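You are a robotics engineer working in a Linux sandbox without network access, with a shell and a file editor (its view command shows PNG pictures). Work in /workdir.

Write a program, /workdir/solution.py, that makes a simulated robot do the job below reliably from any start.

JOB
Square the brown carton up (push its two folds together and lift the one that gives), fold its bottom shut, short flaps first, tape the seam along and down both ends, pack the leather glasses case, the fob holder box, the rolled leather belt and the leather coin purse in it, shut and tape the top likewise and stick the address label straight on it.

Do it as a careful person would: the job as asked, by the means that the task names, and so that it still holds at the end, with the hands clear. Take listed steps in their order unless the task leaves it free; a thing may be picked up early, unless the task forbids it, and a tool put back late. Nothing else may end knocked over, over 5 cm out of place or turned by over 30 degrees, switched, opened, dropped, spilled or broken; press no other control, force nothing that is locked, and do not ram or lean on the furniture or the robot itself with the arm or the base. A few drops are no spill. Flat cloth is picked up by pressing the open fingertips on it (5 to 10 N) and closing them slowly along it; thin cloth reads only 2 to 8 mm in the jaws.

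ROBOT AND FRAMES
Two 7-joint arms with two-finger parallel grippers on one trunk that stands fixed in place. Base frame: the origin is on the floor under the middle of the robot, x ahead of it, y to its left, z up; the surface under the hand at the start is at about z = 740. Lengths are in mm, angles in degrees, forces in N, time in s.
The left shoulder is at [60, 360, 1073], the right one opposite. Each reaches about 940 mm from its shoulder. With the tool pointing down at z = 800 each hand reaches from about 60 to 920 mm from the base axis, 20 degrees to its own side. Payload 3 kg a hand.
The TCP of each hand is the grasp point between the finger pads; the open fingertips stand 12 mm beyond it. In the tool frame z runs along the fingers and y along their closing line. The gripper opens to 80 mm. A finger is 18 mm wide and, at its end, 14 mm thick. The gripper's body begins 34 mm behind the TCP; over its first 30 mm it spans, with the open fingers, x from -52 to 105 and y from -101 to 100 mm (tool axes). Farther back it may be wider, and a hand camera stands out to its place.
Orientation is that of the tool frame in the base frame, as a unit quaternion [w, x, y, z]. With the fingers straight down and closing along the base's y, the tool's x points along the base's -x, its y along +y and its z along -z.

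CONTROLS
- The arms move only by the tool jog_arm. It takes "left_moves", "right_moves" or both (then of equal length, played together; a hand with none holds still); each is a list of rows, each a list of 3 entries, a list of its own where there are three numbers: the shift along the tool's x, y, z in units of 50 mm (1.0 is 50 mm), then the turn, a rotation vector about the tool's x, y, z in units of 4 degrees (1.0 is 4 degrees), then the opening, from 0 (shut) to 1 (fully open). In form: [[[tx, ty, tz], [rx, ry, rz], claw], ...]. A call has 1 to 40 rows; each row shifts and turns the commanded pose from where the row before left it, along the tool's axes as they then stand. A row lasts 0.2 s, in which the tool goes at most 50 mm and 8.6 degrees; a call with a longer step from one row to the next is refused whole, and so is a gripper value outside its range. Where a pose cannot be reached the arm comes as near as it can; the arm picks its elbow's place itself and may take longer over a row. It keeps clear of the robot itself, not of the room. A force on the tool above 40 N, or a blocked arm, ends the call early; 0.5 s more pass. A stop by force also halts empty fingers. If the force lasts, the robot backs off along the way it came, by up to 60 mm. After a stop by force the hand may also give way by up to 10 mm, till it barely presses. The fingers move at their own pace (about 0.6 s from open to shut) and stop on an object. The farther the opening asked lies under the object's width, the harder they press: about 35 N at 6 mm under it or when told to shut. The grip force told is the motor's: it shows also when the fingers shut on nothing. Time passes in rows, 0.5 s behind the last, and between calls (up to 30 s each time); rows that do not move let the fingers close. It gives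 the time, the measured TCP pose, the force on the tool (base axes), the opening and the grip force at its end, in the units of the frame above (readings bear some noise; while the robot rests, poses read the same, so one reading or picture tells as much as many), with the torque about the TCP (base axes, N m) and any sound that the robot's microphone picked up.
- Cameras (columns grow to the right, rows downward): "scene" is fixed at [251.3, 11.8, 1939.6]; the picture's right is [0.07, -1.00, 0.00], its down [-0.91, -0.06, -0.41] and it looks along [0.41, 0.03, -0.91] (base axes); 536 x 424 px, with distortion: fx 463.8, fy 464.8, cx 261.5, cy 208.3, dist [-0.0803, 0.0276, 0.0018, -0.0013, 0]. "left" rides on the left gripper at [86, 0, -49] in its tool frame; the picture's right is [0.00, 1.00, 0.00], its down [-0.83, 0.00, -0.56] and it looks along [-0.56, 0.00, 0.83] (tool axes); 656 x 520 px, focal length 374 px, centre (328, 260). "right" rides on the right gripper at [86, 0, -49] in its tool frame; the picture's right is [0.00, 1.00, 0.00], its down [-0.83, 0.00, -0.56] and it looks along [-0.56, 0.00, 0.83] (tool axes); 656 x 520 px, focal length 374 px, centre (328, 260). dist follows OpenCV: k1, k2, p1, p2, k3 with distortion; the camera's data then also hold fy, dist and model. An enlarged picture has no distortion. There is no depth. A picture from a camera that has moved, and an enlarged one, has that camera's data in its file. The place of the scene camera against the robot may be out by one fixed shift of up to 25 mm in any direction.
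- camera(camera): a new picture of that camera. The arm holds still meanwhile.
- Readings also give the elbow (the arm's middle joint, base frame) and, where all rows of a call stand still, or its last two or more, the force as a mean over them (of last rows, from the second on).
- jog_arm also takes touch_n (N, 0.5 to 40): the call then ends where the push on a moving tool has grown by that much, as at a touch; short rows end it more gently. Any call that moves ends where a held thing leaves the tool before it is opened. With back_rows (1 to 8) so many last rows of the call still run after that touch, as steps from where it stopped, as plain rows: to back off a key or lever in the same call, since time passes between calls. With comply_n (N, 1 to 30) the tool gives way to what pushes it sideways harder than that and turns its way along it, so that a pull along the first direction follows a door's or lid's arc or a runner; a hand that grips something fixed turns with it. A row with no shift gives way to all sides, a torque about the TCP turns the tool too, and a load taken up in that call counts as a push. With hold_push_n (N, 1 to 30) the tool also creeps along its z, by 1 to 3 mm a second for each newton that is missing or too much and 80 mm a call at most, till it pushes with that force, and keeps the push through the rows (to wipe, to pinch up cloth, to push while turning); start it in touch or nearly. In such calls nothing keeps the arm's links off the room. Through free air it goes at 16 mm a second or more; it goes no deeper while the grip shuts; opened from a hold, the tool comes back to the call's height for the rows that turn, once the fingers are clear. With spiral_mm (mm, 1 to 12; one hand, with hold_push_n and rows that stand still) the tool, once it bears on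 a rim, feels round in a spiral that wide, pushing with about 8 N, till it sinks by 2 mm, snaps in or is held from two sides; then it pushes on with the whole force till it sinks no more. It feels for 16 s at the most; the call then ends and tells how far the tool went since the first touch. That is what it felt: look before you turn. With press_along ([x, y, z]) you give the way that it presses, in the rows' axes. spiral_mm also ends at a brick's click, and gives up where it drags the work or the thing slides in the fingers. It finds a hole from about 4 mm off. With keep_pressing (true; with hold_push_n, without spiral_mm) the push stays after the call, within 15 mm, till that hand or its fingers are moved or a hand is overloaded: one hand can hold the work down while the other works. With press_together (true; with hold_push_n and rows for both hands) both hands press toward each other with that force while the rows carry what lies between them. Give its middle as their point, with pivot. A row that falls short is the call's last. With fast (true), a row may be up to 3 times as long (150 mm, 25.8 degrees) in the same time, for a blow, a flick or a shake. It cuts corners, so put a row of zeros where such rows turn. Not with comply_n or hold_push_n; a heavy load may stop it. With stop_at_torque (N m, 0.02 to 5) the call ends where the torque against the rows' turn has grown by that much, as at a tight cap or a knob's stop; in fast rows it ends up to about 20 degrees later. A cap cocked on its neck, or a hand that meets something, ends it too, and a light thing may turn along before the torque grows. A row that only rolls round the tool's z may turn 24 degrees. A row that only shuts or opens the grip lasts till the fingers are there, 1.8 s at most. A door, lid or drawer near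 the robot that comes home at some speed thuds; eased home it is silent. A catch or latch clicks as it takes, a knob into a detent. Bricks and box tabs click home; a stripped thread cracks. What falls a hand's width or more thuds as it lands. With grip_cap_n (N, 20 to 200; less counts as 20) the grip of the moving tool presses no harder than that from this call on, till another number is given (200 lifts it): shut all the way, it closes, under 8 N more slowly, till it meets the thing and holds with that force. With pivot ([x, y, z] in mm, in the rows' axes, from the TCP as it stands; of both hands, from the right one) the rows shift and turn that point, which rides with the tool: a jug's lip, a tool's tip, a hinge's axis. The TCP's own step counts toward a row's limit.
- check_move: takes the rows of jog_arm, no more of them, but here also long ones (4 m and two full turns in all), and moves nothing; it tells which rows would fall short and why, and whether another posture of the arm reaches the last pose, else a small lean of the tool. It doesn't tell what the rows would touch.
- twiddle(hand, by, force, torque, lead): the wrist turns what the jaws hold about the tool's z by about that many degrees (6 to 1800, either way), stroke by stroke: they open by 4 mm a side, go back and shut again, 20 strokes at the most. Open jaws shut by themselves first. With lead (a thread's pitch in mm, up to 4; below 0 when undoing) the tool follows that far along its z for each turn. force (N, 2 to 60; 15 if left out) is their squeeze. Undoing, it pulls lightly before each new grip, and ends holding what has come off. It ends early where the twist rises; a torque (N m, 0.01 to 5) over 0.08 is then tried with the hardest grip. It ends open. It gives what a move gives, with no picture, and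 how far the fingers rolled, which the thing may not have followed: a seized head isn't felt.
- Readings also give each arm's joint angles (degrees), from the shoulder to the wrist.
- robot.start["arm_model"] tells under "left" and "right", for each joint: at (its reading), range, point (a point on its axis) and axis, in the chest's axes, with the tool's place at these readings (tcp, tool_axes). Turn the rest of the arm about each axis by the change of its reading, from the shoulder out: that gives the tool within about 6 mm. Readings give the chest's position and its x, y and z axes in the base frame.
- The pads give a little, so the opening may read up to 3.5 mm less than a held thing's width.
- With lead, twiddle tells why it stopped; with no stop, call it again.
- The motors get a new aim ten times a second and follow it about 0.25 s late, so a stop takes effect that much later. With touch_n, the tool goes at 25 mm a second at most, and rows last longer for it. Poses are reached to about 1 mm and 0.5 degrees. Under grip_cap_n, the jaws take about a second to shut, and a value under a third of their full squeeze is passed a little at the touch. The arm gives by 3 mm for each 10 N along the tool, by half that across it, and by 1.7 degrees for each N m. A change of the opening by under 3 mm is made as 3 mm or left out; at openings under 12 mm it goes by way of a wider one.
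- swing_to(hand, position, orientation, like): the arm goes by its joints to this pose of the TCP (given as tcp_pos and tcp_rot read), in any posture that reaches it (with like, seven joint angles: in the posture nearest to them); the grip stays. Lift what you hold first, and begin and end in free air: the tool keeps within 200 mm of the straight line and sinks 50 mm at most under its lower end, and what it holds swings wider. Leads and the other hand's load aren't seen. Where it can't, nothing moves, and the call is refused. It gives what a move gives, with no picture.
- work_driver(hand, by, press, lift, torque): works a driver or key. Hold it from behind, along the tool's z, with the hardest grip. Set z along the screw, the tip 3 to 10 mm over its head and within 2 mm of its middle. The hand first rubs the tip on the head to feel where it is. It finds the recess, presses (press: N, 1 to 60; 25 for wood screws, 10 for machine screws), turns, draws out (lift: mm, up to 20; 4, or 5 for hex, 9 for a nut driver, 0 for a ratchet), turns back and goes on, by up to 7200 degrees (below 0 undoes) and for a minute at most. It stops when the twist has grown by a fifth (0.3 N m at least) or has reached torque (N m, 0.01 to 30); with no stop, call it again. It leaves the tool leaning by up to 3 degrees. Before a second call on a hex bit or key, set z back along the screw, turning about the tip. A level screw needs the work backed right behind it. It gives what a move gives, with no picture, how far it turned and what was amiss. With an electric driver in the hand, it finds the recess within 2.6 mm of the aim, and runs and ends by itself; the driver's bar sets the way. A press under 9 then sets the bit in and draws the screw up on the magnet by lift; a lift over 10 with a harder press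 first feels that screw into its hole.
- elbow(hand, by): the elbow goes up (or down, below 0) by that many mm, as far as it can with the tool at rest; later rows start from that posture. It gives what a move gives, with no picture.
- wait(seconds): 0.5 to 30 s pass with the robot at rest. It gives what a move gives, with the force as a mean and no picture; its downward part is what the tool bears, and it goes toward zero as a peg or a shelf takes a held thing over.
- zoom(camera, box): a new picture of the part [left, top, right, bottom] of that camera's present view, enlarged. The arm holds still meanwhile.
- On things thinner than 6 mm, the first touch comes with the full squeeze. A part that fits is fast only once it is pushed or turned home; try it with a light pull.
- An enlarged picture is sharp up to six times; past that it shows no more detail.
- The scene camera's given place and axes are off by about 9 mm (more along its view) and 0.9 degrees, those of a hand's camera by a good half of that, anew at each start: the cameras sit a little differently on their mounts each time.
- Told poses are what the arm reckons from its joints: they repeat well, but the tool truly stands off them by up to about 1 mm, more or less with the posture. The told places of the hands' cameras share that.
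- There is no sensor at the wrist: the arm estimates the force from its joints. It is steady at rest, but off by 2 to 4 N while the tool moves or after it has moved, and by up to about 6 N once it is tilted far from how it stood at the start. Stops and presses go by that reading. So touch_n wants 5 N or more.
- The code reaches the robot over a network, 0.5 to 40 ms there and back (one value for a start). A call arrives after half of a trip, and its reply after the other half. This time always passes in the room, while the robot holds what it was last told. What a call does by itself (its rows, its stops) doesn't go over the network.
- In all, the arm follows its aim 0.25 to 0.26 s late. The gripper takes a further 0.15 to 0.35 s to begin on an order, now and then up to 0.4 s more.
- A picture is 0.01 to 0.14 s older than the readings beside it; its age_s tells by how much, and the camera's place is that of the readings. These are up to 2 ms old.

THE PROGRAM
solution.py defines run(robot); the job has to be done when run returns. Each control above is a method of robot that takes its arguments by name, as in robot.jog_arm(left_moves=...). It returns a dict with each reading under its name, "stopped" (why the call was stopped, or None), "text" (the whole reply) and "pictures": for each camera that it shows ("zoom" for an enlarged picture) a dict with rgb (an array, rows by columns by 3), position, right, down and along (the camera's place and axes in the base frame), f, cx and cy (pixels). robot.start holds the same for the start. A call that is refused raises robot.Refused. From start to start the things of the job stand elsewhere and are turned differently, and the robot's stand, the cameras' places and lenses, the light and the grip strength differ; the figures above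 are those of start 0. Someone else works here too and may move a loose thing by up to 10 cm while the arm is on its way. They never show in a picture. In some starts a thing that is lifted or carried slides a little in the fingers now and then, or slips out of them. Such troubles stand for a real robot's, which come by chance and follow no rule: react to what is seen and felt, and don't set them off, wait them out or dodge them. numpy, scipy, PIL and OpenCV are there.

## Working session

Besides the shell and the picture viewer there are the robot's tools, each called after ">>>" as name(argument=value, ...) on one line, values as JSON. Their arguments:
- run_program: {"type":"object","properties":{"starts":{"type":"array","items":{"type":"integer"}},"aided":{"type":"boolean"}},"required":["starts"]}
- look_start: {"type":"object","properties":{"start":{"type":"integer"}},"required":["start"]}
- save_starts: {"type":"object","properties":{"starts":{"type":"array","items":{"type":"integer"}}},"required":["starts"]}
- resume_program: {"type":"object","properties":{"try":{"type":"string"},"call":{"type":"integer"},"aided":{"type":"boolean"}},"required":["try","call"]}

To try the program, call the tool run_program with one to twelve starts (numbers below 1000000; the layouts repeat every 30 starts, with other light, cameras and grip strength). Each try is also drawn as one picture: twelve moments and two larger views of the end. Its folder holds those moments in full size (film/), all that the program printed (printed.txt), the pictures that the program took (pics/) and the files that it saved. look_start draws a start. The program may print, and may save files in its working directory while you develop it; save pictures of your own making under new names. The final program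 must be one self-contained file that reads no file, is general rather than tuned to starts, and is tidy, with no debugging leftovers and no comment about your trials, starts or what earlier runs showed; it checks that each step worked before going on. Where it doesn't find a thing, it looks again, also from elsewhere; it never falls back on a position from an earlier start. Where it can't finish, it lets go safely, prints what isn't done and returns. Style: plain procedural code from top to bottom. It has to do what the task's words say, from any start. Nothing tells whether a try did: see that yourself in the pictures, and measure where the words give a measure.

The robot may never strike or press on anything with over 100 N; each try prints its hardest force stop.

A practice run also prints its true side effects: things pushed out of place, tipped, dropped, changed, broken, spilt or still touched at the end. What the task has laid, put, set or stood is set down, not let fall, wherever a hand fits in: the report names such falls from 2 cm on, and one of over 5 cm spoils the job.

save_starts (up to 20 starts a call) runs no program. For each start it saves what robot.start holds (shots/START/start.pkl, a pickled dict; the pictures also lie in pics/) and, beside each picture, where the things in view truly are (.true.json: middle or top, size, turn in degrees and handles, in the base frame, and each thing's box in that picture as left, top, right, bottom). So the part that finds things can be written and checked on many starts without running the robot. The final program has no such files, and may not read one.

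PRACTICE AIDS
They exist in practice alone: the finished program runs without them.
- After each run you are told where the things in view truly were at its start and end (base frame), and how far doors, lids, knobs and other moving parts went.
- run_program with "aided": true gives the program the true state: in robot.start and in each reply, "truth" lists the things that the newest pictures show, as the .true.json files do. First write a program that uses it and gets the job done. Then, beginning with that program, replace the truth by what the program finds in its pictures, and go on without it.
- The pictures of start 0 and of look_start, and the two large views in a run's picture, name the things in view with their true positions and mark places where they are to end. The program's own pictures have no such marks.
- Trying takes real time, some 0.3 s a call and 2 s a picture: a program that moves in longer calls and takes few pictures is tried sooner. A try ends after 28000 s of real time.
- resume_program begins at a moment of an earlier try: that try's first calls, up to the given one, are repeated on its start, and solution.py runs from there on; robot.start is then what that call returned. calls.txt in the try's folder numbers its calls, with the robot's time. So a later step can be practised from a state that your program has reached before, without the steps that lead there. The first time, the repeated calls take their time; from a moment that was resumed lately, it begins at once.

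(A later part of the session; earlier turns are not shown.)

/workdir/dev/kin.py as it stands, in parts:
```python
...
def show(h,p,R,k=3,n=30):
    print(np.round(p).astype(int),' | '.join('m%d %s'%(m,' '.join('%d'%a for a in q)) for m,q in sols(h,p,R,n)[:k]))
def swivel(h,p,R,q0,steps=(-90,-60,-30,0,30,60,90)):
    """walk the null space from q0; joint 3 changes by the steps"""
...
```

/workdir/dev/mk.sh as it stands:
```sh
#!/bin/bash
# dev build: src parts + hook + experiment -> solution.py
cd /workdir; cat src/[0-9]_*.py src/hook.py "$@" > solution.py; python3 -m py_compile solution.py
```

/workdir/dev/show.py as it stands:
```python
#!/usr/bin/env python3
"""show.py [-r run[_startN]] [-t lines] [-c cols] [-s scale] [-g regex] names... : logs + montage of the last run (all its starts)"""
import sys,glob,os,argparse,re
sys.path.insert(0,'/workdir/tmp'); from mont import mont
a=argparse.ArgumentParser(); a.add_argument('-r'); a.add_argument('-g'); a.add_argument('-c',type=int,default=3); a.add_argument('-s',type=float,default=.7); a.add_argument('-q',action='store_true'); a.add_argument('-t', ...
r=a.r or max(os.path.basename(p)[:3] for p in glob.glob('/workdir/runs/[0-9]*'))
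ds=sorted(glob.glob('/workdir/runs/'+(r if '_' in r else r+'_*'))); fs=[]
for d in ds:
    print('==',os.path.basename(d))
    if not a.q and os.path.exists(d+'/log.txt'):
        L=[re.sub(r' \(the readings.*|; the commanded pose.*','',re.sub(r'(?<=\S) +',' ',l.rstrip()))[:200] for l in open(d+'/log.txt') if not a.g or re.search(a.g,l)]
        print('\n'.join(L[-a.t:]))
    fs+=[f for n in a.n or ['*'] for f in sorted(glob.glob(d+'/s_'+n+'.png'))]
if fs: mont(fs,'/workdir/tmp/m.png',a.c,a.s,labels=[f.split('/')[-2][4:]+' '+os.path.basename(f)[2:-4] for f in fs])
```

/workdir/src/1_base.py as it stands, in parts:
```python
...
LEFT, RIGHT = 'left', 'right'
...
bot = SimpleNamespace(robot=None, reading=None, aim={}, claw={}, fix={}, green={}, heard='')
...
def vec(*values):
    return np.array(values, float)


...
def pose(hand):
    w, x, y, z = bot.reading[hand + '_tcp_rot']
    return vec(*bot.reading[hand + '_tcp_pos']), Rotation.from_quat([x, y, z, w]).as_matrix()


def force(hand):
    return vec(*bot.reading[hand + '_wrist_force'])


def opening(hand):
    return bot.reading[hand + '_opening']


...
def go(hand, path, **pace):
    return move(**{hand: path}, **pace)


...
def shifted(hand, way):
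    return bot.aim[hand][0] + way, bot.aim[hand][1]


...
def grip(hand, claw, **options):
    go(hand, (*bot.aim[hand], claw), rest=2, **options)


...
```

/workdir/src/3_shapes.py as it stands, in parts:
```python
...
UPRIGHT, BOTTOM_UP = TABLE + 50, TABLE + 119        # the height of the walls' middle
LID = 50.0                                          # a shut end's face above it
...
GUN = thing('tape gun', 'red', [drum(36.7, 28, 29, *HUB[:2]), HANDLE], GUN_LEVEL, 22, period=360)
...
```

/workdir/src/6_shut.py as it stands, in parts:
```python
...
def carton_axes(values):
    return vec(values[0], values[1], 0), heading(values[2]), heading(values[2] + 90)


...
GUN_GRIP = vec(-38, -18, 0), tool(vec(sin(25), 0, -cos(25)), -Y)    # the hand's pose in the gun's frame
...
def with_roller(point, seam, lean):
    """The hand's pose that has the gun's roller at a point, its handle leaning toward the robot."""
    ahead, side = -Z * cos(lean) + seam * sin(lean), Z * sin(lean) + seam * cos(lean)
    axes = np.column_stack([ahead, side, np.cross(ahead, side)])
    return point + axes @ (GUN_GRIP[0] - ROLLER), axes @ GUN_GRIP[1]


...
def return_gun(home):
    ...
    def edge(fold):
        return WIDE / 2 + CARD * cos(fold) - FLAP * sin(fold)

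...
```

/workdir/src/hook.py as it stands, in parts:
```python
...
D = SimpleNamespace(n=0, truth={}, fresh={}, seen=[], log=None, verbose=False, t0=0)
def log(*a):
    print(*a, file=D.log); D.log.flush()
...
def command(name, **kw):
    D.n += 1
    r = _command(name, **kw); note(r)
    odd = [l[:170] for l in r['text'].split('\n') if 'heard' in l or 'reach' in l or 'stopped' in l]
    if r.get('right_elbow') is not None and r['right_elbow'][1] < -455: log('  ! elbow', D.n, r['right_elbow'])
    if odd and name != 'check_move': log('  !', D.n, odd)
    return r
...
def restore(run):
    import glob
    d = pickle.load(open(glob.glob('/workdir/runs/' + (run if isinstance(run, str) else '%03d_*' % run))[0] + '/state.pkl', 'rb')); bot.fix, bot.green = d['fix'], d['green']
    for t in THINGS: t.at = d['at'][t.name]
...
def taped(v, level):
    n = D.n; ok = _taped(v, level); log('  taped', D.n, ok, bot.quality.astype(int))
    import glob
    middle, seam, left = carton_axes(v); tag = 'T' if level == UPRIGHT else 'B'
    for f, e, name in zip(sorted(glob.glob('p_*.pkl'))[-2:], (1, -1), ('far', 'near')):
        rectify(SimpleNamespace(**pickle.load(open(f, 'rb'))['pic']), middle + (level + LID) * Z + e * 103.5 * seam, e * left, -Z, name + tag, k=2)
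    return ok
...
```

```bash
cd /workdir; python3 dev/show.py -g "'|d \[|^\(|rip|snap" -s 1
```

```text
== 092_start1
0 d [-0.5 0.3 -1.9] 91 [908.0, 1216.0] F [0.1 2.5 7.5] T [-3. 3. 0.] o 22.0 21.6 j7 -108.0 [661.0, 43.0, 859.0]
  ! 2 ['heard: rip, rip, rip']
-20 d [1.9 0.1 1.5] 89 [904.0, 1231.0] F [2.3 1.4 5. ] T [-2. -3. 1.] o 23.5 21.6 j7 -150.4 [661.0, 43.0, 859.0]
  ! 4 ['heard: rip']
-60 d [1.2 0.2 2.4] 89 [903.0, 1221.0] F [ 0.9 -0.7 2.3] T [ 0. -2. 1.] o 23.6 21.7 j7 -166.4 [661.0, 43.0, 859.0]
  ! 6 ['heard: rip']
-96 d [0.4 0.2 2.1] 89 [903.0, 1209.0] F [-0.7 -2. 0.6] T [-0. 1. 1.] o 23.4 22.4 j7 -180.2 [661.0, 43.0, 859.0]
  ! 8 ['heard: rip']
(1, 5) d [0.8 0.1 1.6] 89 [903.0, 1200.0] F [ 2. -0.3 6.4] T [-3. -4. 2.] o 23.4 21.7 j7 -188.0 [661.0, 43.0, 859.0]
(7, 0) d [ 0.9 -0.1 3.1] 89 [903.0, 1187.0] F [ 1.3 -0.5 6.5] T [-2. -5. 2.] o 23.9 22.0 j7 -195.1 [661.0, 43.0, 859.0]
(8, -8) d [0.8 0.2 5.2] 88 [903.0, 1169.0] F [0.8 0.3 5.3] T [ 1. -6. 2.] o 24.8 22.2 j7 -202.4 [661.0, 43.0, 859.0]
  ! 16 ['heard: rip']
(2, -14) d [-0.6 -0. 6.6] 87 [903.0, 1151.0] F [0.1 1.6 5.4] T [-2. -7. 2.] o 25.7 22.8 j7 -209.3 [661.0, 43.0, 859.0]
(0, -20) d [-0.4 0. 8.6] 86 [903.0, 1139.0] F [-2.3 1. 5.8] T [-2. -8. 0.] o 26.8 21.7 j7 -210.9 [661.0, 43.0, 859.0]
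(0, -40) d [-0.7 -1.1 13.2] 82 [903.0, 1109.0] F [-0.3 -0.9 7.8] T [-4. -8. 4.] o 30.0 21.6 j7 -211.1 [661.0, 43.0, 859.0]
```

View /workdir/tmp/m.png

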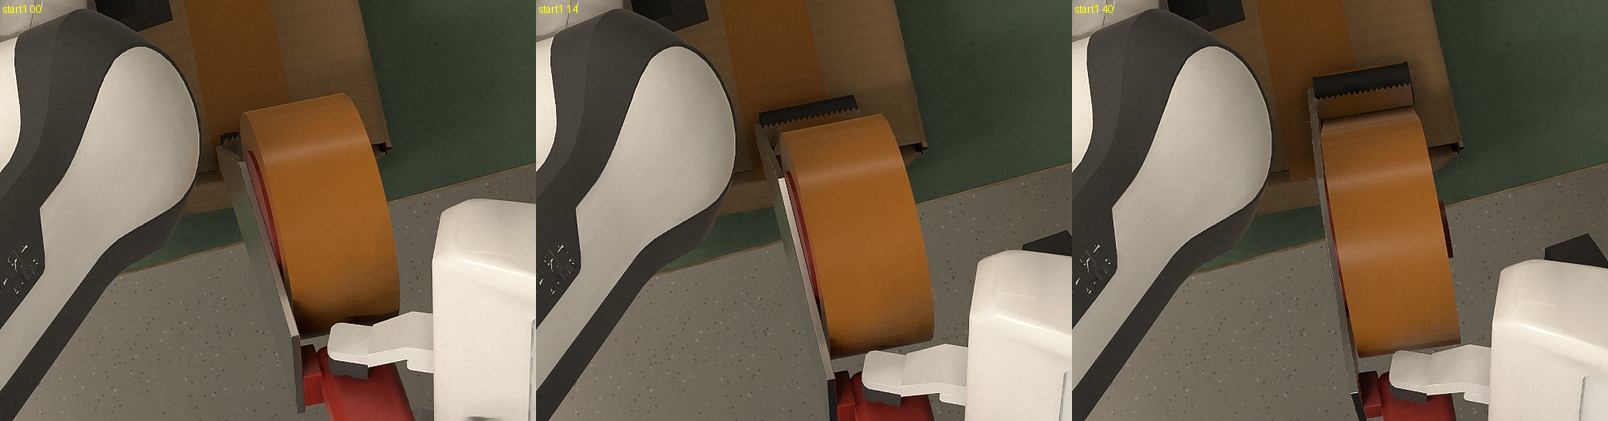

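```bash
cd /workdir
cat > dev/x3.py <<'E'
def gun(tag):
    command('camera',camera='scene'); t=D.truth['red tape gun']; p,R=pose(RIGHT); A=R@GUN_GRIP[1].T; c=p-A@GUN_GRIP[0]
    log(tag,'d',vec(*t['centre'])-c,t.get('foot_top_z')[0],'F',force(RIGHT),'o',opening(RIGHT),'j7',bot.reading['right_joint angles'][6],bot.reading['right_elbow'][1],D.truth['brown carton']['centre'])
def main():
    restore('091_start1')
    v=vec(655,-31,-4,88,41,89,44,89); middle,seam,left=carton_axes(v); top,wall=BOTTOM_UP+LID,103.5
    def roller(along, up, lean=0): return with_roller(middle + along * seam + (top + up) * Z, seam, lean)
    go(RIGHT, [roller(-20, 8, 25), roller(-96, 8, 40)], step=6, sweep=3); gun('top')
    for g,u,l in (10, 8, 43), (24, 4, 46), (22, -14, 50), (2, -14, 53), (0, -20, 53), (0, -30, 53), (0, -40, 53):
        go(RIGHT,roller(-wall-g,u,l),step=3,sweep=1.5); gun((g,u))
    for g,u,l in (3, -42, 46), (6, -44, 40), (45, -44, 40), (80, -44, 25), (120, -44, 5):
        go(RIGHT,roller(-wall-g,u,l),step=8,sweep=2.5); gun((g,u,l))
    go(RIGHT, roller(-wall - 90, 40, 5), step=25)
    go(LEFT, shifted(LEFT,100*Z+100*Y), step=30)
    return_gun(GUN.at); taped(v,BOTTOM_UP)
E
dev/mk.sh dev/x3.py
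```

```text
(no output)
```

>>> resume_program(try="091_start1", call=145, aided=true)

```text
start 1: the program ran to its end; ended at 386 s after 42 calls; force stops 0; side effects: none; picture: runs/093_start1/film.png
truly, at the start (base frame, mm): brown carton middle [688.0, 81.0, 742.0], turned -68.0 degrees; leather glasses case middle [832.0, 339.0, 761.0], turned -87.0 degrees; brown carton inside top [649.0, 65.0, 813.0], turned -68.0 degrees; fob holder box middle [738.0, 329.0, 763.0], turned -80.0 degrees; rolled leather belt middle [638.0, 369.0, 760.0], turned 126.0 degrees; leather coin purse middle [651.0, 270.0, 757.0], turned 4.0 degrees; address label middle [783.0, -413.0, 815.0], turned -104.0 degrees; brown carton back bottom flap middle [662.0, -80.0, 751.0], turned to 0.0 degrees (shut 90.0, open 0.0); brown carton right bottom flap middle [676.0, -107.0, 744.0], turned to -0.0 degrees (shut 90.0, open 0.0); brown carton front bottom flap middle [610.0, 50.0, 742.0], turned to 0.0 degrees (shut 90.0, open 0.0); red tape gun middle [732.0, -253.0, 769.0], turned 2.0 degrees; brown carton back wall middle [739.0, -50.0, 751.0], turned to 178.0 degrees (shut 90.0, open 0.0); brown carton left bottom flap middle [603.0, 79.0, 748.0], turned to 0.0 degrees (shut 90.0, open 0.0); order board middle [738.0, 329.0, 743.0], turned -84.0 degrees; brown carton left wall middle [677.0, 109.0, 748.0], turned to 2.0 degrees (shut 90.0, open 0.0); brown carton back top flap middle [817.0, -19.0, 751.0], turned to 0.0 degrees (shut 90.0, open 0.0)
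truly, at the end (base frame, mm): brown carton middle [661.0, 52.0, 859.0], turned 176.0 degrees; leather glasses case middle [832.0, 339.0, 761.0], turned -87.0 degrees; brown carton inside top [655.0, -19.0, 901.0], turned 176.0 degrees; fob holder box middle [738.0, 329.0, 763.0], turned -80.0 degrees; rolled leather belt middle [638.0, 369.0, 760.0], turned 126.0 degrees; leather coin purse middle [651.0, 270.0, 757.0], turned 4.0 degrees; address label middle [783.0, -413.0, 815.0], turned -104.0 degrees; brown carton right bottom flap middle [589.0, -15.0, 903.0], turned to 90.0 degrees (shut 90.0, open 0.0); brown carton right wall middle [553.0, -12.0, 859.0], turned to 89.5 degrees (shut 90.0, open 0.0); brown carton back bottom flap middle [651.0, -56.0, 907.0], turned to 90.3 degrees (shut 90.0, open 0.0); brown carton front bottom flap middle [658.0, 17.0, 907.0], turned to 90.3 degrees (shut 90.0, open 0.0); brown carton back wall middle [649.0, -91.0, 859.0], turned to 90.5 degrees (shut 90.0, open 0.0); brown carton left bottom flap middle [721.0, -24.0, 903.0], turned to 90.0 degrees (shut 90.0, open 0.0); brown carton right top flap middle [553.0, -12.0, 779.0], turned to 0.2 degrees (shut 90.0, open 0.0); red tape gun middle [735.0, -252.0, 769.0], turned 3.0 degrees; brown carton left wall middle [756.0, -27.0, 859.0], turned to 89.5 degrees (shut 90.0, open 0.0)
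truly, parts that move: brown carton back bottom flap turns from 90 (shut) to 0 (open) degrees: 0 at the start, 0 to 90.4 on the way, 90.3 at the end; brown carton right bottom flap turns from 90 (shut) to 0 (open) degrees: -0 at the start, -0 to 90 on the way, 90 at the end; brown carton front bottom flap turns from 90 (shut) to 0 (open) degrees: 0 at the start, 0 to 90.3 on the way, 90.3 at the end; brown carton back wall turns from 90 (shut) to 0 (open) degrees: 178 at the start, 90.5 to 178 on the way, 90.5 at the end; brown carton left bottom flap turns from 90 (shut) to 0 (open) degrees: 0 at the start, 0 to 90 on the way, 90 at the end; brown carton left wall turns from 90 (shut) to 0 (open) degrees: 2 at the start, 2 to 89.5 on the way, 89.5 at the end; brown carton back top flap turns from 90 (shut) to 0 (open) degrees: 0 at the start, 0 to 0.6 on the way, 0.6 at the end; brown carton right wall turns from 90 (shut) to 0 (open) degrees: 89.5 at the start, 89.5 to 89.5 on the way, 89.5 at the end
```

```bash
cd /workdir; python3 dev/show.py -s 1
```

```text
== 093_start1
  ! 1 ['heard: rip, rip, rip, rip, rip']
  ! 2 ['heard: rip']
2 main:1416 r (469 -19 1070) e(-0 -1 -6) F(0 -1 1) o24
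top d [0.8 0.2 2.7] 903.0 F [ 0.1 -0.9 1.4] o 23.5 j7 -180.3 -348.0 [661.0, 43.0, 859.0]
  ! 4 ['heard: rip']
4 main:1418 r (444 -17 1065) e(1 -1 -6) F(-0 1 -2) o22
(10, 8) d [-0.4 -0.6 -2.5] 890.0 F [-0.4 0.7 -2.3] o 22.4 j7 -185.3 -354.2 [661.0, 43.0, 859.0]
6 main:1418 r (423 -15 1056) e(1 -0 -6) F(1 -2 -2) o22
(24, 4) d [-0.4 -0.2 -2.5] 886.0 F [ 1. -1.8 -1.9] o 22.4 j7 -193.1 -357.0 [661.0, 43.0, 859.0]
8 main:1418 r (415 -14 1030) e(1 -0 -6) F(0 1 -2) o22 [ 30 -14 9 154 137 42 -204]
(22, -14) d [-0.3 -0.8 -2.6] 868.0 F [ 0.2 0.8 -2.5] o 22.4 j7 -203.5 -347.9 [661.0, 43.0, 859.0]
10 main:1418 r (426 -15 1023) e(-0 0 -7) F(-3 -1 -4) o23 [ 29 -12 8 153 137 44 -207]
(2, -14) d [-0.7 -0.3 -3.7] 862.0 F [-3. -0.8 -3.7] o 23.0 j7 -207.2 -341.0 [662.0, 43.0, 859.0]
12 main:1418 r (428 -15 1017) e(-0 -0 -7) F(-3 1 -2) o23 [ 29 -10 8 152 137 44 -208]
(0, -20) d [-0.8 -0.8 -3.9] 854.0 F [-3.3 1. -1.8] o 23.2 j7 -207.9 -339.0 [662.0, 43.0, 859.0]
14 main:1418 r (428 -16 1007) e(0 -0 -6) F(-4 -1 -2) o23 [ 14 -10 23 153 138 47 -208]
(0, -30) d [-0.5 -0.6 -5.2] 844.0 F [-3.7 -0.6 -1.9] o 23.4 j7 -207.6 -323.9 [662.0, 43.0, 859.0]
16 main:1418 r (429 -16 997) e(0 -0 -7) F(-2 1 -1) o23 [ 0 -9 36 153 139 50 -208]
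(0, -40) d [-0.6 -0.6 -5.1] 834.0 F [-1.9 1. -1. ] o 23.4 j7 -207.8 -311.0 [662.0, 43.0, 859.0]
18 main:1420 r (443 -17 1009) e(1 -1 -7) F(-0 -1 -4) o23
(3, -42, 46) d [-1.3 -1. -5. ] 835.0 F [-0.1 -0.7 -3.5] o 23.4 j7 -197.3 -313.1 [662.0, 43.0, 859.0]
20 main:1420 r (456 -18 1018) e(1 -1 -7) F(1 -2 -3) o23
(6, -44, 40) d [-1.7 -0.7 -5.1] 835.0 F [ 1.1 -2.1 -3.4] o 23.4 j7 -186.8 -314.0 [662.0, 43.0, 859.0]
22 main:1420 r (418 -15 1017) e(1 -0 -7) F(-1 -1 -4) o23
(45, -44, 40) d [-1.7 -0.9 -4.6] 834.0 F [-0.7 -1. -3.5] o 23.3 j7 -186.3 -313.0 [662.0, 43.0, 859.0]
  ! 24 ['heard: snap']
24 main:1420 r (427 -16 1035) e(1 -1 -7) F(0 1 -4) o23
(80, -44, 25) d [-1.5 -0.3 -4. ] 839.0 F [ 0.4 1.1 -3.5] o 22.8 j7 -161.8 -316.9 [662.0, 43.0, 859.0]
26 main:1420 r (450 -18 1040) e(1 -1 -7) F(-1 1 -5) o22
(120, -44, 5) d [-0.6 -0.1 -2.9] 843.0 F [-1.3 1. -4.6] o 22.1 j7 -136.1 -320.1 [662.0, 43.0, 859.0]
28 main:1421 r (479 -20 1124) e(0 -1 -7) F(0 -1 -4) o22
29 main:1422 l (648 130 1014) e(0 -0 -10) F(2 1 0) o80
  ! 32 ["stopped in row 12 (right hand): the force on the tool changed by as much as was asked
32 return_gun:895 r (696 -271 769) e(0 0 0) F(0 -0 -3) o22
35 withdraw:522 l (648 239 1050) e(0 -1 -10) F(1 -0 0) o80
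35 withdraw:522 r (648 -274 1060) e(3 0 -0) F(-1 -1 0) o80
  taped 42 False [67 71 71 71 70 71 71 67 65 65 66 66 63 0 1 1]
real s 83 robot s 386 calls 42
```

View /workdir/tmp/m.png

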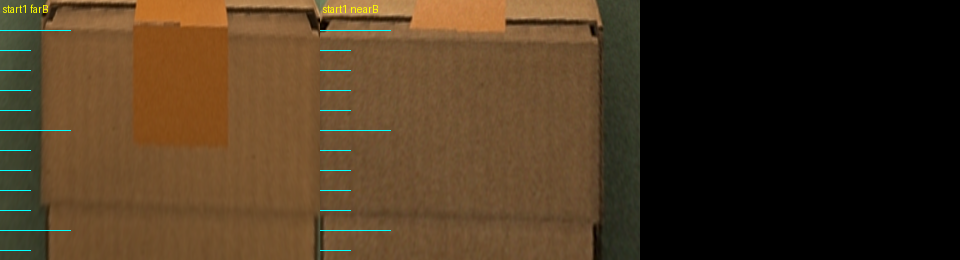

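```bash
cd /workdir; cat > tmp/t1.py <<'E'
exec(open('/workdir/dev/paper.py').read())
import kin
for top in 909,840:
  for lean in 53,75:
    p,R=with_roller(vec(546,-35,top-30),X,lean); print(top,lean,p.round())
    kin.swivel('right',p,R,[14,-10,23,153,138,47,-205]); kin.show('right',p,R,4,40)
E
python3 tmp/t1.py; grep -h -o '"right_gripper_force[^,]*' -r runs/*/pics/*.json | head -3
```

```text
909 53 [ 422.  -35. 1014.]
    [  75  -16  -42  154  129   40 -214] m-5 elb [ 107 -399 1394]
    [  54  -13  -21  155  129   45 -210] m-1 elb [  87 -373 1398]
    [  34  -12    0  155  129   48 -207] m2 elb [  72 -352 1399]
    [  13  -13   21  156  130   51 -204] m5 elb [  57 -331 1398]
    [  -8  -17   41  157  131   56 -200] m9 elb [  37 -302 1393]
    [ -27  -25   60  158  133   63 -194] m15 elb [   4 -252 1376]
    [ -38  -42   73  160  139   75 -183] m14 elb [ -43 -178 1323]
    [ -43  -62   81  162  148   87 -169] m12 elb [ -83 -113 1232]
    [ -45  -82   88  163  160   96 -154] m4 elb [-104  -81 1120]
    [ -44 -101   95  164  174  100 -138] m-10 elb [-105  -86 1005]
[ 422  -35 1014] m14 -38 -42 73 159 138 75 -182 | m14 -65 55 97 144 149 10 93 | m12 138 54 -101 161 143 82 -174 | m12 114 -84 -98 144 -151 10 4
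909 75 [381. -35. 957.]
    [ -41  -45   91  167  164   85 -209] m0 elb [ -57 -150 1294]
[381 -35 957] m9 95 -9 -63 162 143 61 109 | m6 -66 82 78 151 157 19 32 | m4 46 -4 -11 163 145 65 114 | m0 -30 -94 112 167 -163 84 -166
840 53 [422. -35. 945.]
    [ 115   -2  -84  155  134   55 -218] m-9 elb [ 136 -328 1389]
    [  94   -1  -63  155  134   56 -217] m-8 elb [ 131 -320 1389]
    [  73    0  -42  155  134   56 -217] m-8 elb [ 130 -319 1389]
    [  52    0  -21  155  134   56 -217] m-8 elb [ 129 -318 1389]
    [  31    0    1  155  134   56 -217] m-8 elb [ 129 -318 1389]
    [  10    0   22  155  134   56 -209] m0 elb [ 128 -317 1389]
    [ -12    0   43  155  134   56 -217] m-8 elb [ 128 -316 1389]
    [ -33   -1   64  155  134   57 -217] m-8 elb [ 127 -315 1389]
    [ -53   -5   85  155  135   59 -214] m-5 elb [ 114 -296 1388]
    [ -54  -26   89  158  141   73 -201] m8 elb [  47 -201 1358]
    [ -53  -47   93  160  150   85 -186] m14 elb [ -16 -124 1285]
    [ -50  -68   97  161  162   93 -171] m2 elb [ -66  -80 1184]
[422 -35 945] m20 120 -52 -94 146 139 20 98 | m17 -59 60 84 144 146 15 85 | m14 -53 -44 92 159 148 83 -188 | m14 126 45 -87 159 148 83 -187
840 75 [381. -35. 888.]
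    [  93   20  -54  162  154   85 -209] m0 elb [ 119 -206 1355]
[381 -35 888] m20 -61 78 69 150 139 26 47 | m13 8 12 22 160 144 74 104 | m8 143 88 -58 162 -155 86 -176 | m8 -35 -90 122 162 -153 85 -174
```

```bash
cd /workdir; cat > dev/x3.py <<'E'
def gun(tag):
    command('camera',camera='scene'); t=D.truth['red tape gun']; p,R=pose(RIGHT); A=R@GUN_GRIP[1].T; c=p-A@GUN_GRIP[0]
    log(tag,'foot',t.get('foot_top_z')[0]+18-909,'F',force(RIGHT),'o',opening(RIGHT),bot.reading['right_gripper_force'],D.truth['brown carton']['centre'])
def main():
    restore('091_start1')
    v=vec(655,-31,-4,88,41,89,44,89); middle,seam,left=carton_axes(v); top,wall=BOTTOM_UP+LID,103.5
    def roller(along, up, lean=0): return with_roller(middle + along * seam + (top + up) * Z, seam, lean)
    bot.aim[RIGHT]=roller(wall-45,8); bot.aim[LEFT]=bot.aim[LEFT][0]-9*Z,bot.aim[LEFT][1]
    grip(RIGHT,0,grip_cap_n=100); gun('cap'); grip(RIGHT,0,grip_cap_n=200)
    go(RIGHT, [roller(-20, 8, 25), roller(-96, 8, 40)], step=6, sweep=3); gun('top')
    for g,u,l in (10, 8, 43), (24, 4, 46), (20, -8, 50), (8, -8, 53),(4, -8, 53),(0, -8, 53),(-4, -8, 53),(-8, -8, 53), (-8, -14, 53), (-8, -20, 53), (-8, -30, 53), (-8, -36, 53):
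        go(RIGHT,roller(-wall-g,u,l),step=3,sweep=1.5,rest=2); gun((g,u))
E
dev/mk.sh dev/x3.py
```

```text
(no output)
```

>>> resume_program(try="091_start1", call=145, aided=true)

```text
start 1: the program ran to its end; ended at 356 s after 30 calls; force stops 0; side effects: carton front bottom is still touched; tape gun is still touched; picture: runs/094_start1/film.png
truly, at the start (base frame, mm): brown carton middle [688.0, 81.0, 742.0], turned -68.0 degrees; leather glasses case middle [832.0, 339.0, 761.0], turned -87.0 degrees; brown carton inside top [649.0, 65.0, 813.0], turned -68.0 degrees; fob holder box middle [738.0, 329.0, 763.0], turned -80.0 degrees; rolled leather belt middle [638.0, 369.0, 760.0], turned 126.0 degrees; leather coin purse middle [651.0, 270.0, 757.0], turned 4.0 degrees; address label middle [783.0, -413.0, 815.0], turned -104.0 degrees; brown carton back bottom flap middle [662.0, -80.0, 751.0], turned to 0.0 degrees (shut 90.0, open 0.0); brown carton right bottom flap middle [676.0, -107.0, 744.0], turned to -0.0 degrees (shut 90.0, open 0.0); brown carton front bottom flap middle [610.0, 50.0, 742.0], turned to 0.0 degrees (shut 90.0, open 0.0); red tape gun middle [732.0, -253.0, 769.0], turned 2.0 degrees; brown carton back wall middle [739.0, -50.0, 751.0], turned to 178.0 degrees (shut 90.0, open 0.0); brown carton left bottom flap middle [603.0, 79.0, 748.0], turned to 0.0 degrees (shut 90.0, open 0.0); order board middle [738.0, 329.0, 743.0], turned -84.0 degrees; brown carton left wall middle [677.0, 109.0, 748.0], turned to 2.0 degrees (shut 90.0, open 0.0); brown carton back top flap middle [817.0, -19.0, 751.0], turned to 0.0 degrees (shut 90.0, open 0.0)
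truly, at the end (base frame, mm): brown carton middle [662.0, 43.0, 859.0], turned 175.0 degrees; leather glasses case middle [832.0, 339.0, 761.0], turned -87.0 degrees; brown carton inside top [656.0, -29.0, 901.0], turned 175.0 degrees; fob holder box middle [738.0, 329.0, 763.0], turned -80.0 degrees; rolled leather belt middle [638.0, 369.0, 760.0], turned 126.0 degrees; leather coin purse middle [651.0, 270.0, 757.0], turned 4.0 degrees; address label middle [783.0, -413.0, 815.0], turned -104.0 degrees; brown carton front bottom flap middle [659.0, 7.0, 907.0], turned to 90.3 degrees (shut 90.0, open 0.0); red tape gun middle [475.0, -21.0, 990.0], turned -6.0 degrees; brown carton right bottom flap middle [590.0, -23.0, 903.0], turned to 90.0 degrees (shut 90.0, open 0.0); brown carton back bottom flap middle [652.0, -65.0, 907.0], turned to 90.3 degrees (shut 90.0, open 0.0); brown carton left bottom flap middle [722.0, -34.0, 903.0], turned to 90.0 degrees (shut 90.0, open 0.0); brown carton right wall middle [554.0, -20.0, 859.0], turned to 89.5 degrees (shut 90.0, open 0.0); brown carton left wall middle [757.0, -37.0, 859.0], turned to 89.5 degrees (shut 90.0, open 0.0); brown carton back wall middle [649.0, -100.0, 859.0], turned to 90.5 degrees (shut 90.0, open 0.0); brown carton front top flap middle [662.0, 42.0, 775.0], turned to 1.5 degrees (shut 90.0, open 0.0)
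truly, parts that move: brown carton back bottom flap turns from 90 (shut) to 0 (open) degrees: 0 at the start, 0 to 90.4 on the way, 90.3 at the end; brown carton right bottom flap turns from 90 (shut) to 0 (open) degrees: -0 at the start, -0 to 90 on the way, 90 at the end; brown carton front bottom flap turns from 90 (shut) to 0 (open) degrees: 0 at the start, 0 to 90.3 on the way, 90.3 at the end; brown carton back wall turns from 90 (shut) to 0 (open) degrees: 178 at the start, 90.5 to 178 on the way, 90.5 at the end; brown carton left bottom flap turns from 90 (shut) to 0 (open) degrees: 0 at the start, 0 to 90 on the way, 90 at the end; brown carton left wall turns from 90 (shut) to 0 (open) degrees: 2 at the start, 2 to 89.5 on the way, 89.5 at the end; brown carton back top flap turns from 90 (shut) to 0 (open) degrees: 0 at the start, 0 to 0 on the way, 0 at the end; brown carton right wall turns from 90 (shut) to 0 (open) degrees: 89.5 at the start, 89.5 to 89.5 on the way, 89.5 at the end
```

```bash
cd /workdir; python3 dev/show.py -g 'foot|!'
```

```text
== 094_start1
cap foot 17.0 F [0. 2.4 7.6] o 22.0 22.1 [661.0, 43.0, 859.0]
  ! 4 ['heard: rip, rip, rip, rip, rip']
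  ! 5 ['heard: rip']
top foot 12.0 F [0.4 0.2 4.2] o 22.3 21.9 [661.0, 43.0, 859.0]
(10, 8) foot 7.0 F [ 1.7 -0.4 -2. ] o 22.1 22.0 [661.0, 43.0, 859.0]
(24, 4) foot 2.0 F [ 0.4 -0.1 -1.8] o 22.1 21.8 [661.0, 43.0, 859.0]
(20, -8) foot -9.0 F [-0.9 0.5 -2.7] o 22.1 21.9 [661.0, 43.0, 859.0]
(8, -8) foot -13.0 F [-3.3 -0.8 -2.8] o 22.1 22.4 [661.0, 43.0, 859.0]
(4, -8) foot -16.0 F [-3.3 0.6 -2.9] o 22.6 22.2 [662.0, 43.0, 859.0]
(0, -8) foot -19.0 F [-2.8 0.2 -1.3] o 23.0 21.9 [662.0, 43.0, 859.0]
  ! 19 ['heard: rip']
(-4, -8) foot -22.0 F [-3.2 -0.4 -2.5] o 23.5 22.6 [662.0, 43.0, 859.0]
(-8, -8) foot -25.0 F [-3.3 0.5 -2.9] o 24.1 21.8 [662.0, 43.0, 859.0]
(-8, -14) foot -31.0 F [-2.5 -0.3 -1.8] o 24.2 22.1 [662.0, 43.0, 859.0]
(-8, -20) foot -38.0 F [-1.6 0.3 -2.7] o 24.2 21.9 [662.0, 43.0, 859.0]
  ! 27 ['heard: rip']
(-8, -30) foot -47.0 F [-3. 1. -2.1] o 24.2 21.8 [662.0, 43.0, 859.0]
(-8, -36) foot -54.0 F [-1.9 0.4 -2.9] o 24.2 22.0 [662.0, 43.0, 859.0]
```

```bash
cd /workdir; wc -l src/*.py; cat src/1_base.py src/2_cameras.py
```

```text
  193 src/1_base.py
  102 src/2_cameras.py
   98 src/3_shapes.py
  115 src/4_vision.py
  242 src/5_erect.py
  234 src/6_shut.py
  170 src/7_pack.py
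   84 src/8_label.py
  170 src/hook.py
 1408 total
"""Erects a flat carton, packs it, tapes it shut and labels it.

Lengths are in mm and angles in degrees, all in the base frame. A pose is a pair
(position, rotation matrix); a waypoint may add the gripper's opening as a third entry.
"""
from itertools import combinations
from types import SimpleNamespace

import cv2
import numpy as np
from scipy.optimize import least_squares, minimize
from scipy.spatial.transform import Rotation

LEFT, RIGHT = 'left', 'right'
SIDE = {LEFT: 1, RIGHT: -1}
X, Y, Z = np.eye(3)
TABLE = 740.0
TIP = 12.0                  # fingertips beyond the TCP

bot = SimpleNamespace(robot=None, reading=None, aim={}, claw={}, fix={}, green={}, heard='')


class Failed(Exception):
    """A step did not work."""


# ---------------------------------------------------------------- geometry

def vec(*values):
    return np.array(values, float)


def unit(v):
    return v / np.linalg.norm(v, axis=-1, keepdims=True)


def sin(angle):
    return np.sin(np.radians(angle))


def cos(angle):
    return np.cos(np.radians(angle))


def wrap(angle, period=360):
    return (angle + period / 2) % period - period / 2


def heading(angle):
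    return vec(cos(angle), sin(angle), 0)


def bearing(v):
    return np.degrees(np.arctan2(v[1], v[0]))


def turn(axis, angle):
    return Rotation.from_rotvec(axis * angle, degrees=True).as_matrix()


def turn_between(a, b):
    """Rotation vector from orientation a to b, in a's axes."""
    return Rotation.from_matrix(a.T @ b).as_rotvec(degrees=True)


def tool(along, closing):
    """Orientation with the fingers pointing along one way and closing along another."""
    z = unit(along)
    y = unit(closing - z * (closing @ z))
    return np.column_stack([np.cross(y, z), y, z])


def down(yaw=0):
    """Fingers straight down, the hand camera looking toward the heading yaw."""
    return tool(-Z, heading(yaw + 90))


def by_tip(point, rotation, x=0, y=0):
    """Pose that brings the point (x, y) of the fingertips' plane to a place."""
    return point - rotation @ vec(x, y, TIP), rotation


# ---------------------------------------------------------------- motion

def command(name, **arguments):
    try:
        reply = getattr(bot.robot, name)(**arguments)
    except bot.robot.Refused as refusal:
        raise Failed(f'{name} was refused: {refusal}')
    if 'left_tcp_pos' in reply:
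        bot.reading = reply
    bot.heard += ''.join(line for line in reply['text'].splitlines() if 'heard' in line)
    return reply


def pose(hand):
    w, x, y, z = bot.reading[hand + '_tcp_rot']
    return vec(*bot.reading[hand + '_tcp_pos']), Rotation.from_quat([x, y, z, w]).as_matrix()


def force(hand):
    return vec(*bot.reading[hand + '_wrist_force'])


def opening(hand):
    return bot.reading[hand + '_opening']


def plan_rows(paths, step, sweep):
    """Rows that take each hand through its waypoints in step, and where each hand ends."""
    now = {hand: (*bot.aim[hand], bot.claw[hand]) for hand in paths}
    rows = {hand: [] for hand in paths}
    for k in range(max(map(len, paths.values()))):
        legs = {}
        for hand, path in paths.items():
            place, rotation, claw = now[hand]
            goal = path[min(k, len(path) - 1)]
            now[hand] = goal[0], goal[1], goal[2] if len(goal) > 2 else claw
            legs[hand] = goal[0] - place, rotation, turn_between(rotation, goal[1])
        count = int(np.ceil(max(max(np.linalg.norm(way) / step, np.linalg.norm(spin) / sweep, 0.5)
                                for way, _, spin in legs.values())))
        for hand, (way, rotation, spin) in legs.items():
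            for i in range(count):
                axes = rotation @ turn(spin, i / count)
                rows[hand].append([list(axes.T @ way / count / 50), list(spin / count / 4),
                                   float(now[hand][2])])
    return rows, now


def move(left=None, right=None, step=45, sweep=8, rest=0, **options):
    """Take the hands through a waypoint, or a list of them, at step mm and sweep degrees a row.

    Gives False where a touch that was asked for (touch_n) ended the way early."""
    paths = {hand: path if isinstance(path, list) else [path]
             for hand, path in ((LEFT, left), (RIGHT, right)) if path is not None}
    rows, ends = plan_rows(paths, step, sweep)
    for hand in paths:
        rows[hand] += [[[0, 0, 0], [0, 0, 0], float(ends[hand][2])]] * rest
        bot.claw[hand] = ends[hand][2]
    for first in range(0, max(map(len, rows.values())), 40):
        reply = command('jog_arm', **{hand + '_moves': rows[hand][first:first + 40] for hand in paths}, **options)
        if reply['stopped'] or 'out of reach' in reply['text']:
            for hand in paths:
                bot.aim[hand] = pose(hand)
            if 'as much as was asked' in (reply['stopped'] or ''):
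                return False
            raise Failed(reply['stopped'] or 'a pose was out of reach')
    for hand in paths:
        bot.aim[hand] = ends[hand][:2]
    return True


def go(hand, path, **pace):
    return move(**{hand: path}, **pace)


def hears(sound, hand, path, **pace):
    """Move a hand, and tell whether a sound came with it."""
    bot.heard = ''
    go(hand, path, **pace)
    return sound in bot.heard


def shifted(hand, way):
    return bot.aim[hand][0] + way, bot.aim[hand][1]


def back_off(hand, way):
    """Leave a touch, and take up the hand's aim from where it then rests."""
    go(hand, shifted(hand, way), step=15, rest=1)
    bot.aim[hand] = pose(hand)


def grip(hand, claw, **options):
    go(hand, (*bot.aim[hand], claw), rest=2, **options)


def swing(hand, goal, joints):
    """Go through free air to a pose, in the arm posture nearest to the given joint angles."""
    x, y, z, w = Rotation.from_matrix(goal[1]).as_quat().tolist()
    reply = command('swing_to', hand=hand, position=goal[0].tolist(), orientation=[w, x, y, z],
                    like=[float(angle) for angle in joints])
    bot.aim[hand] = pose(hand) if reply['stopped'] else goal[:2]
    if reply['stopped']:
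        raise Failed(reply['stopped'])


def ready(hand, yaw=0, place=(480, 420, 1050)):
    """Swing a hand to its own side, fingers down, in the plain elbow-up posture."""
    place = vec(*place) * vec(1, SIDE[hand], 1)
    swing(hand, (place, down(yaw)), [0, -10, 0, 135, 0, 55, SIDE[hand] * yaw])


# ---------------------------------------------------------------- cameras

def corrected(picture, fix):
    """The picture with its camera's place and axes set right by a shift and a turn in its mount."""
    mount = picture.mount
    return SimpleNamespace(**{**vars(picture), 'place': picture.told_place + mount @ fix[:3],
                              'axes': turn(mount @ fix[3:], 1) @ picture.told_axes})


def take(hand):
    """A picture of a hand's camera; it knows which of its parts the hands hide."""
    data = command('camera', camera=hand)['pictures'][hand]
    picture = SimpleNamespace(
        camera=hand, rgb=np.asarray(data['rgb'], np.uint8), f=data['f'], centre=vec(data['cx'], data['cy']),
        told_place=vec(*data['position']), mount=pose(hand)[1],
        told_axes=np.column_stack([unit(vec(*data[axis])) for axis in ('right', 'down', 'along')]),
        hands=[solid for other in SIDE for solid in hand_shape(other)[3 if other == hand else 0:]])
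    return corrected(picture, bot.fix[hand])


def look_pose(target, yaw, distance, lean=0):
    """Pose from which a hand camera, facing the heading yaw, has a point well clear of the fingers."""
    rotation = turn(heading(yaw - 90), lean) @ down(yaw)
    return target - rotation @ (vec(86, 0, -49) + distance * vec(-0.46, 0, 0.89)), rotation


def project(picture, points):
    seen = (points - picture.place) @ picture.axes
    return picture.centre + picture.f * seen[..., :2] / np.maximum(seen[..., 2:], 1)


def rays(picture, pixels):
    flat = (pixels - picture.centre) / picture.f
    return unit(np.concatenate([flat, np.ones_like(flat[..., :1])], -1) @ picture.axes.T)


def features(picture):
    grey = cv2.cvtColor(picture.rgb, cv2.COLOR_RGB2GRAY)
    grey = cv2.normalize(cv2.GaussianBlur(grey, (0, 0), 0.7), None, 0, 255, cv2.NORM_MINMAX)
    points, marks = cv2.SIFT_create(1500, contrastThreshold=0.015, enable_precise_upscale=True
                                    ).detectAndCompute(grey, None)
    return np.array([point.pt for point in points]), marks


def ray_gaps(a, b, pixels_a, pixels_b):
    """How far the rays of matched pixels miss each other (in pixels), and where they come closest."""
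    u, v, base = rays(a, pixels_a), rays(b, pixels_b), b.place - a.place
    normal = np.cross(u, v)
    size = np.linalg.norm(normal, axis=1) + 1e-9
    range_a = np.sum(np.cross(base, v) * normal, 1) / size ** 2
    range_b = np.sum(np.cross(base, u) * normal, 1) / size ** 2
    gaps = normal @ base / size / np.hypot(range_a / a.f, range_b / b.f)
    return gaps, a.place + u * range_a[:, None]


def fit_cameras(pictures):
    """Find the hand cameras' mounting errors, so that the rays of features seen twice meet."""
    found, pairs = [features(picture) for picture in pictures], []
    for i, j in combinations(range(len(pictures)), 2):
        if np.linalg.norm(pictures[i].place - pictures[j].place) < 60:
            continue
        matches = [best for best, second in cv2.BFMatcher().knnMatch(found[i][1], found[j][1], k=2)
                   if best.distance < 0.75 * second.distance]
        if len(matches) < 5:
            continue
        a, b = found[i][0][[m.queryIdx for m in matches]], found[j][0][[m.trainIdx for m in matches]]
        gaps, points = ray_gaps(pictures[i], pictures[j], a, b)
        keep = (abs(gaps) < 35) & (abs(points - vec(800, 0, 850)) < vec(400, 650, 220)).all(1)
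        if keep.sum() >= 5:
            pairs.append((i, j, a[keep], b[keep]))
    spread = np.repeat([5, 0.5, 5, 0.5], 3)

    def misses(fixes):
        fix = dict(zip(SIDE, fixes.reshape(2, 6)))
        views = [corrected(picture, fix[picture.camera]) for picture in pictures]
        return np.concatenate([ray_gaps(views[i], views[j], a, b)[0] for i, j, a, b in pairs]
                              + [0.5 * fixes / spread])

    fixes = np.zeros(12)
    for scale in (10, 3, 1):
        fixes = least_squares(misses, fixes, loss='cauchy', f_scale=scale, x_scale=spread, max_nfev=25).x
    bot.fix = dict(zip(SIDE, fixes.reshape(2, 6)))
    return np.sum(abs(misses(fixes)) < 1)


def calibrate_cameras():
    """Look at the table's things from several sides with each hand."""
    pictures = []
    for hand, side in SIDE.items():
        ready(hand)
    for hand, side in SIDE.items():
        for x, y, z, yaw, lean in ((660, 370, 980, 0, 0), (700, 370, 1000, 0, -25), (720, 420, 980, -75, 0),
                                   (720, 120, 1000, -20, 10), (700, 60, 1020, 10, -15), (720, 260, 980, 65, 0)):
            rotation = turn(heading(side * yaw - 90), lean) @ down(side * yaw)
            go(hand, (vec(x, side * y, z), rotation), rest=1)
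            pictures.append(take(hand))
        ready(hand)
    if fit_cameras(pictures) < 100:
        raise Failed('the cameras could not be matched to each other')
    return [corrected(picture, bot.fix[picture.camera]) for picture in pictures]
```

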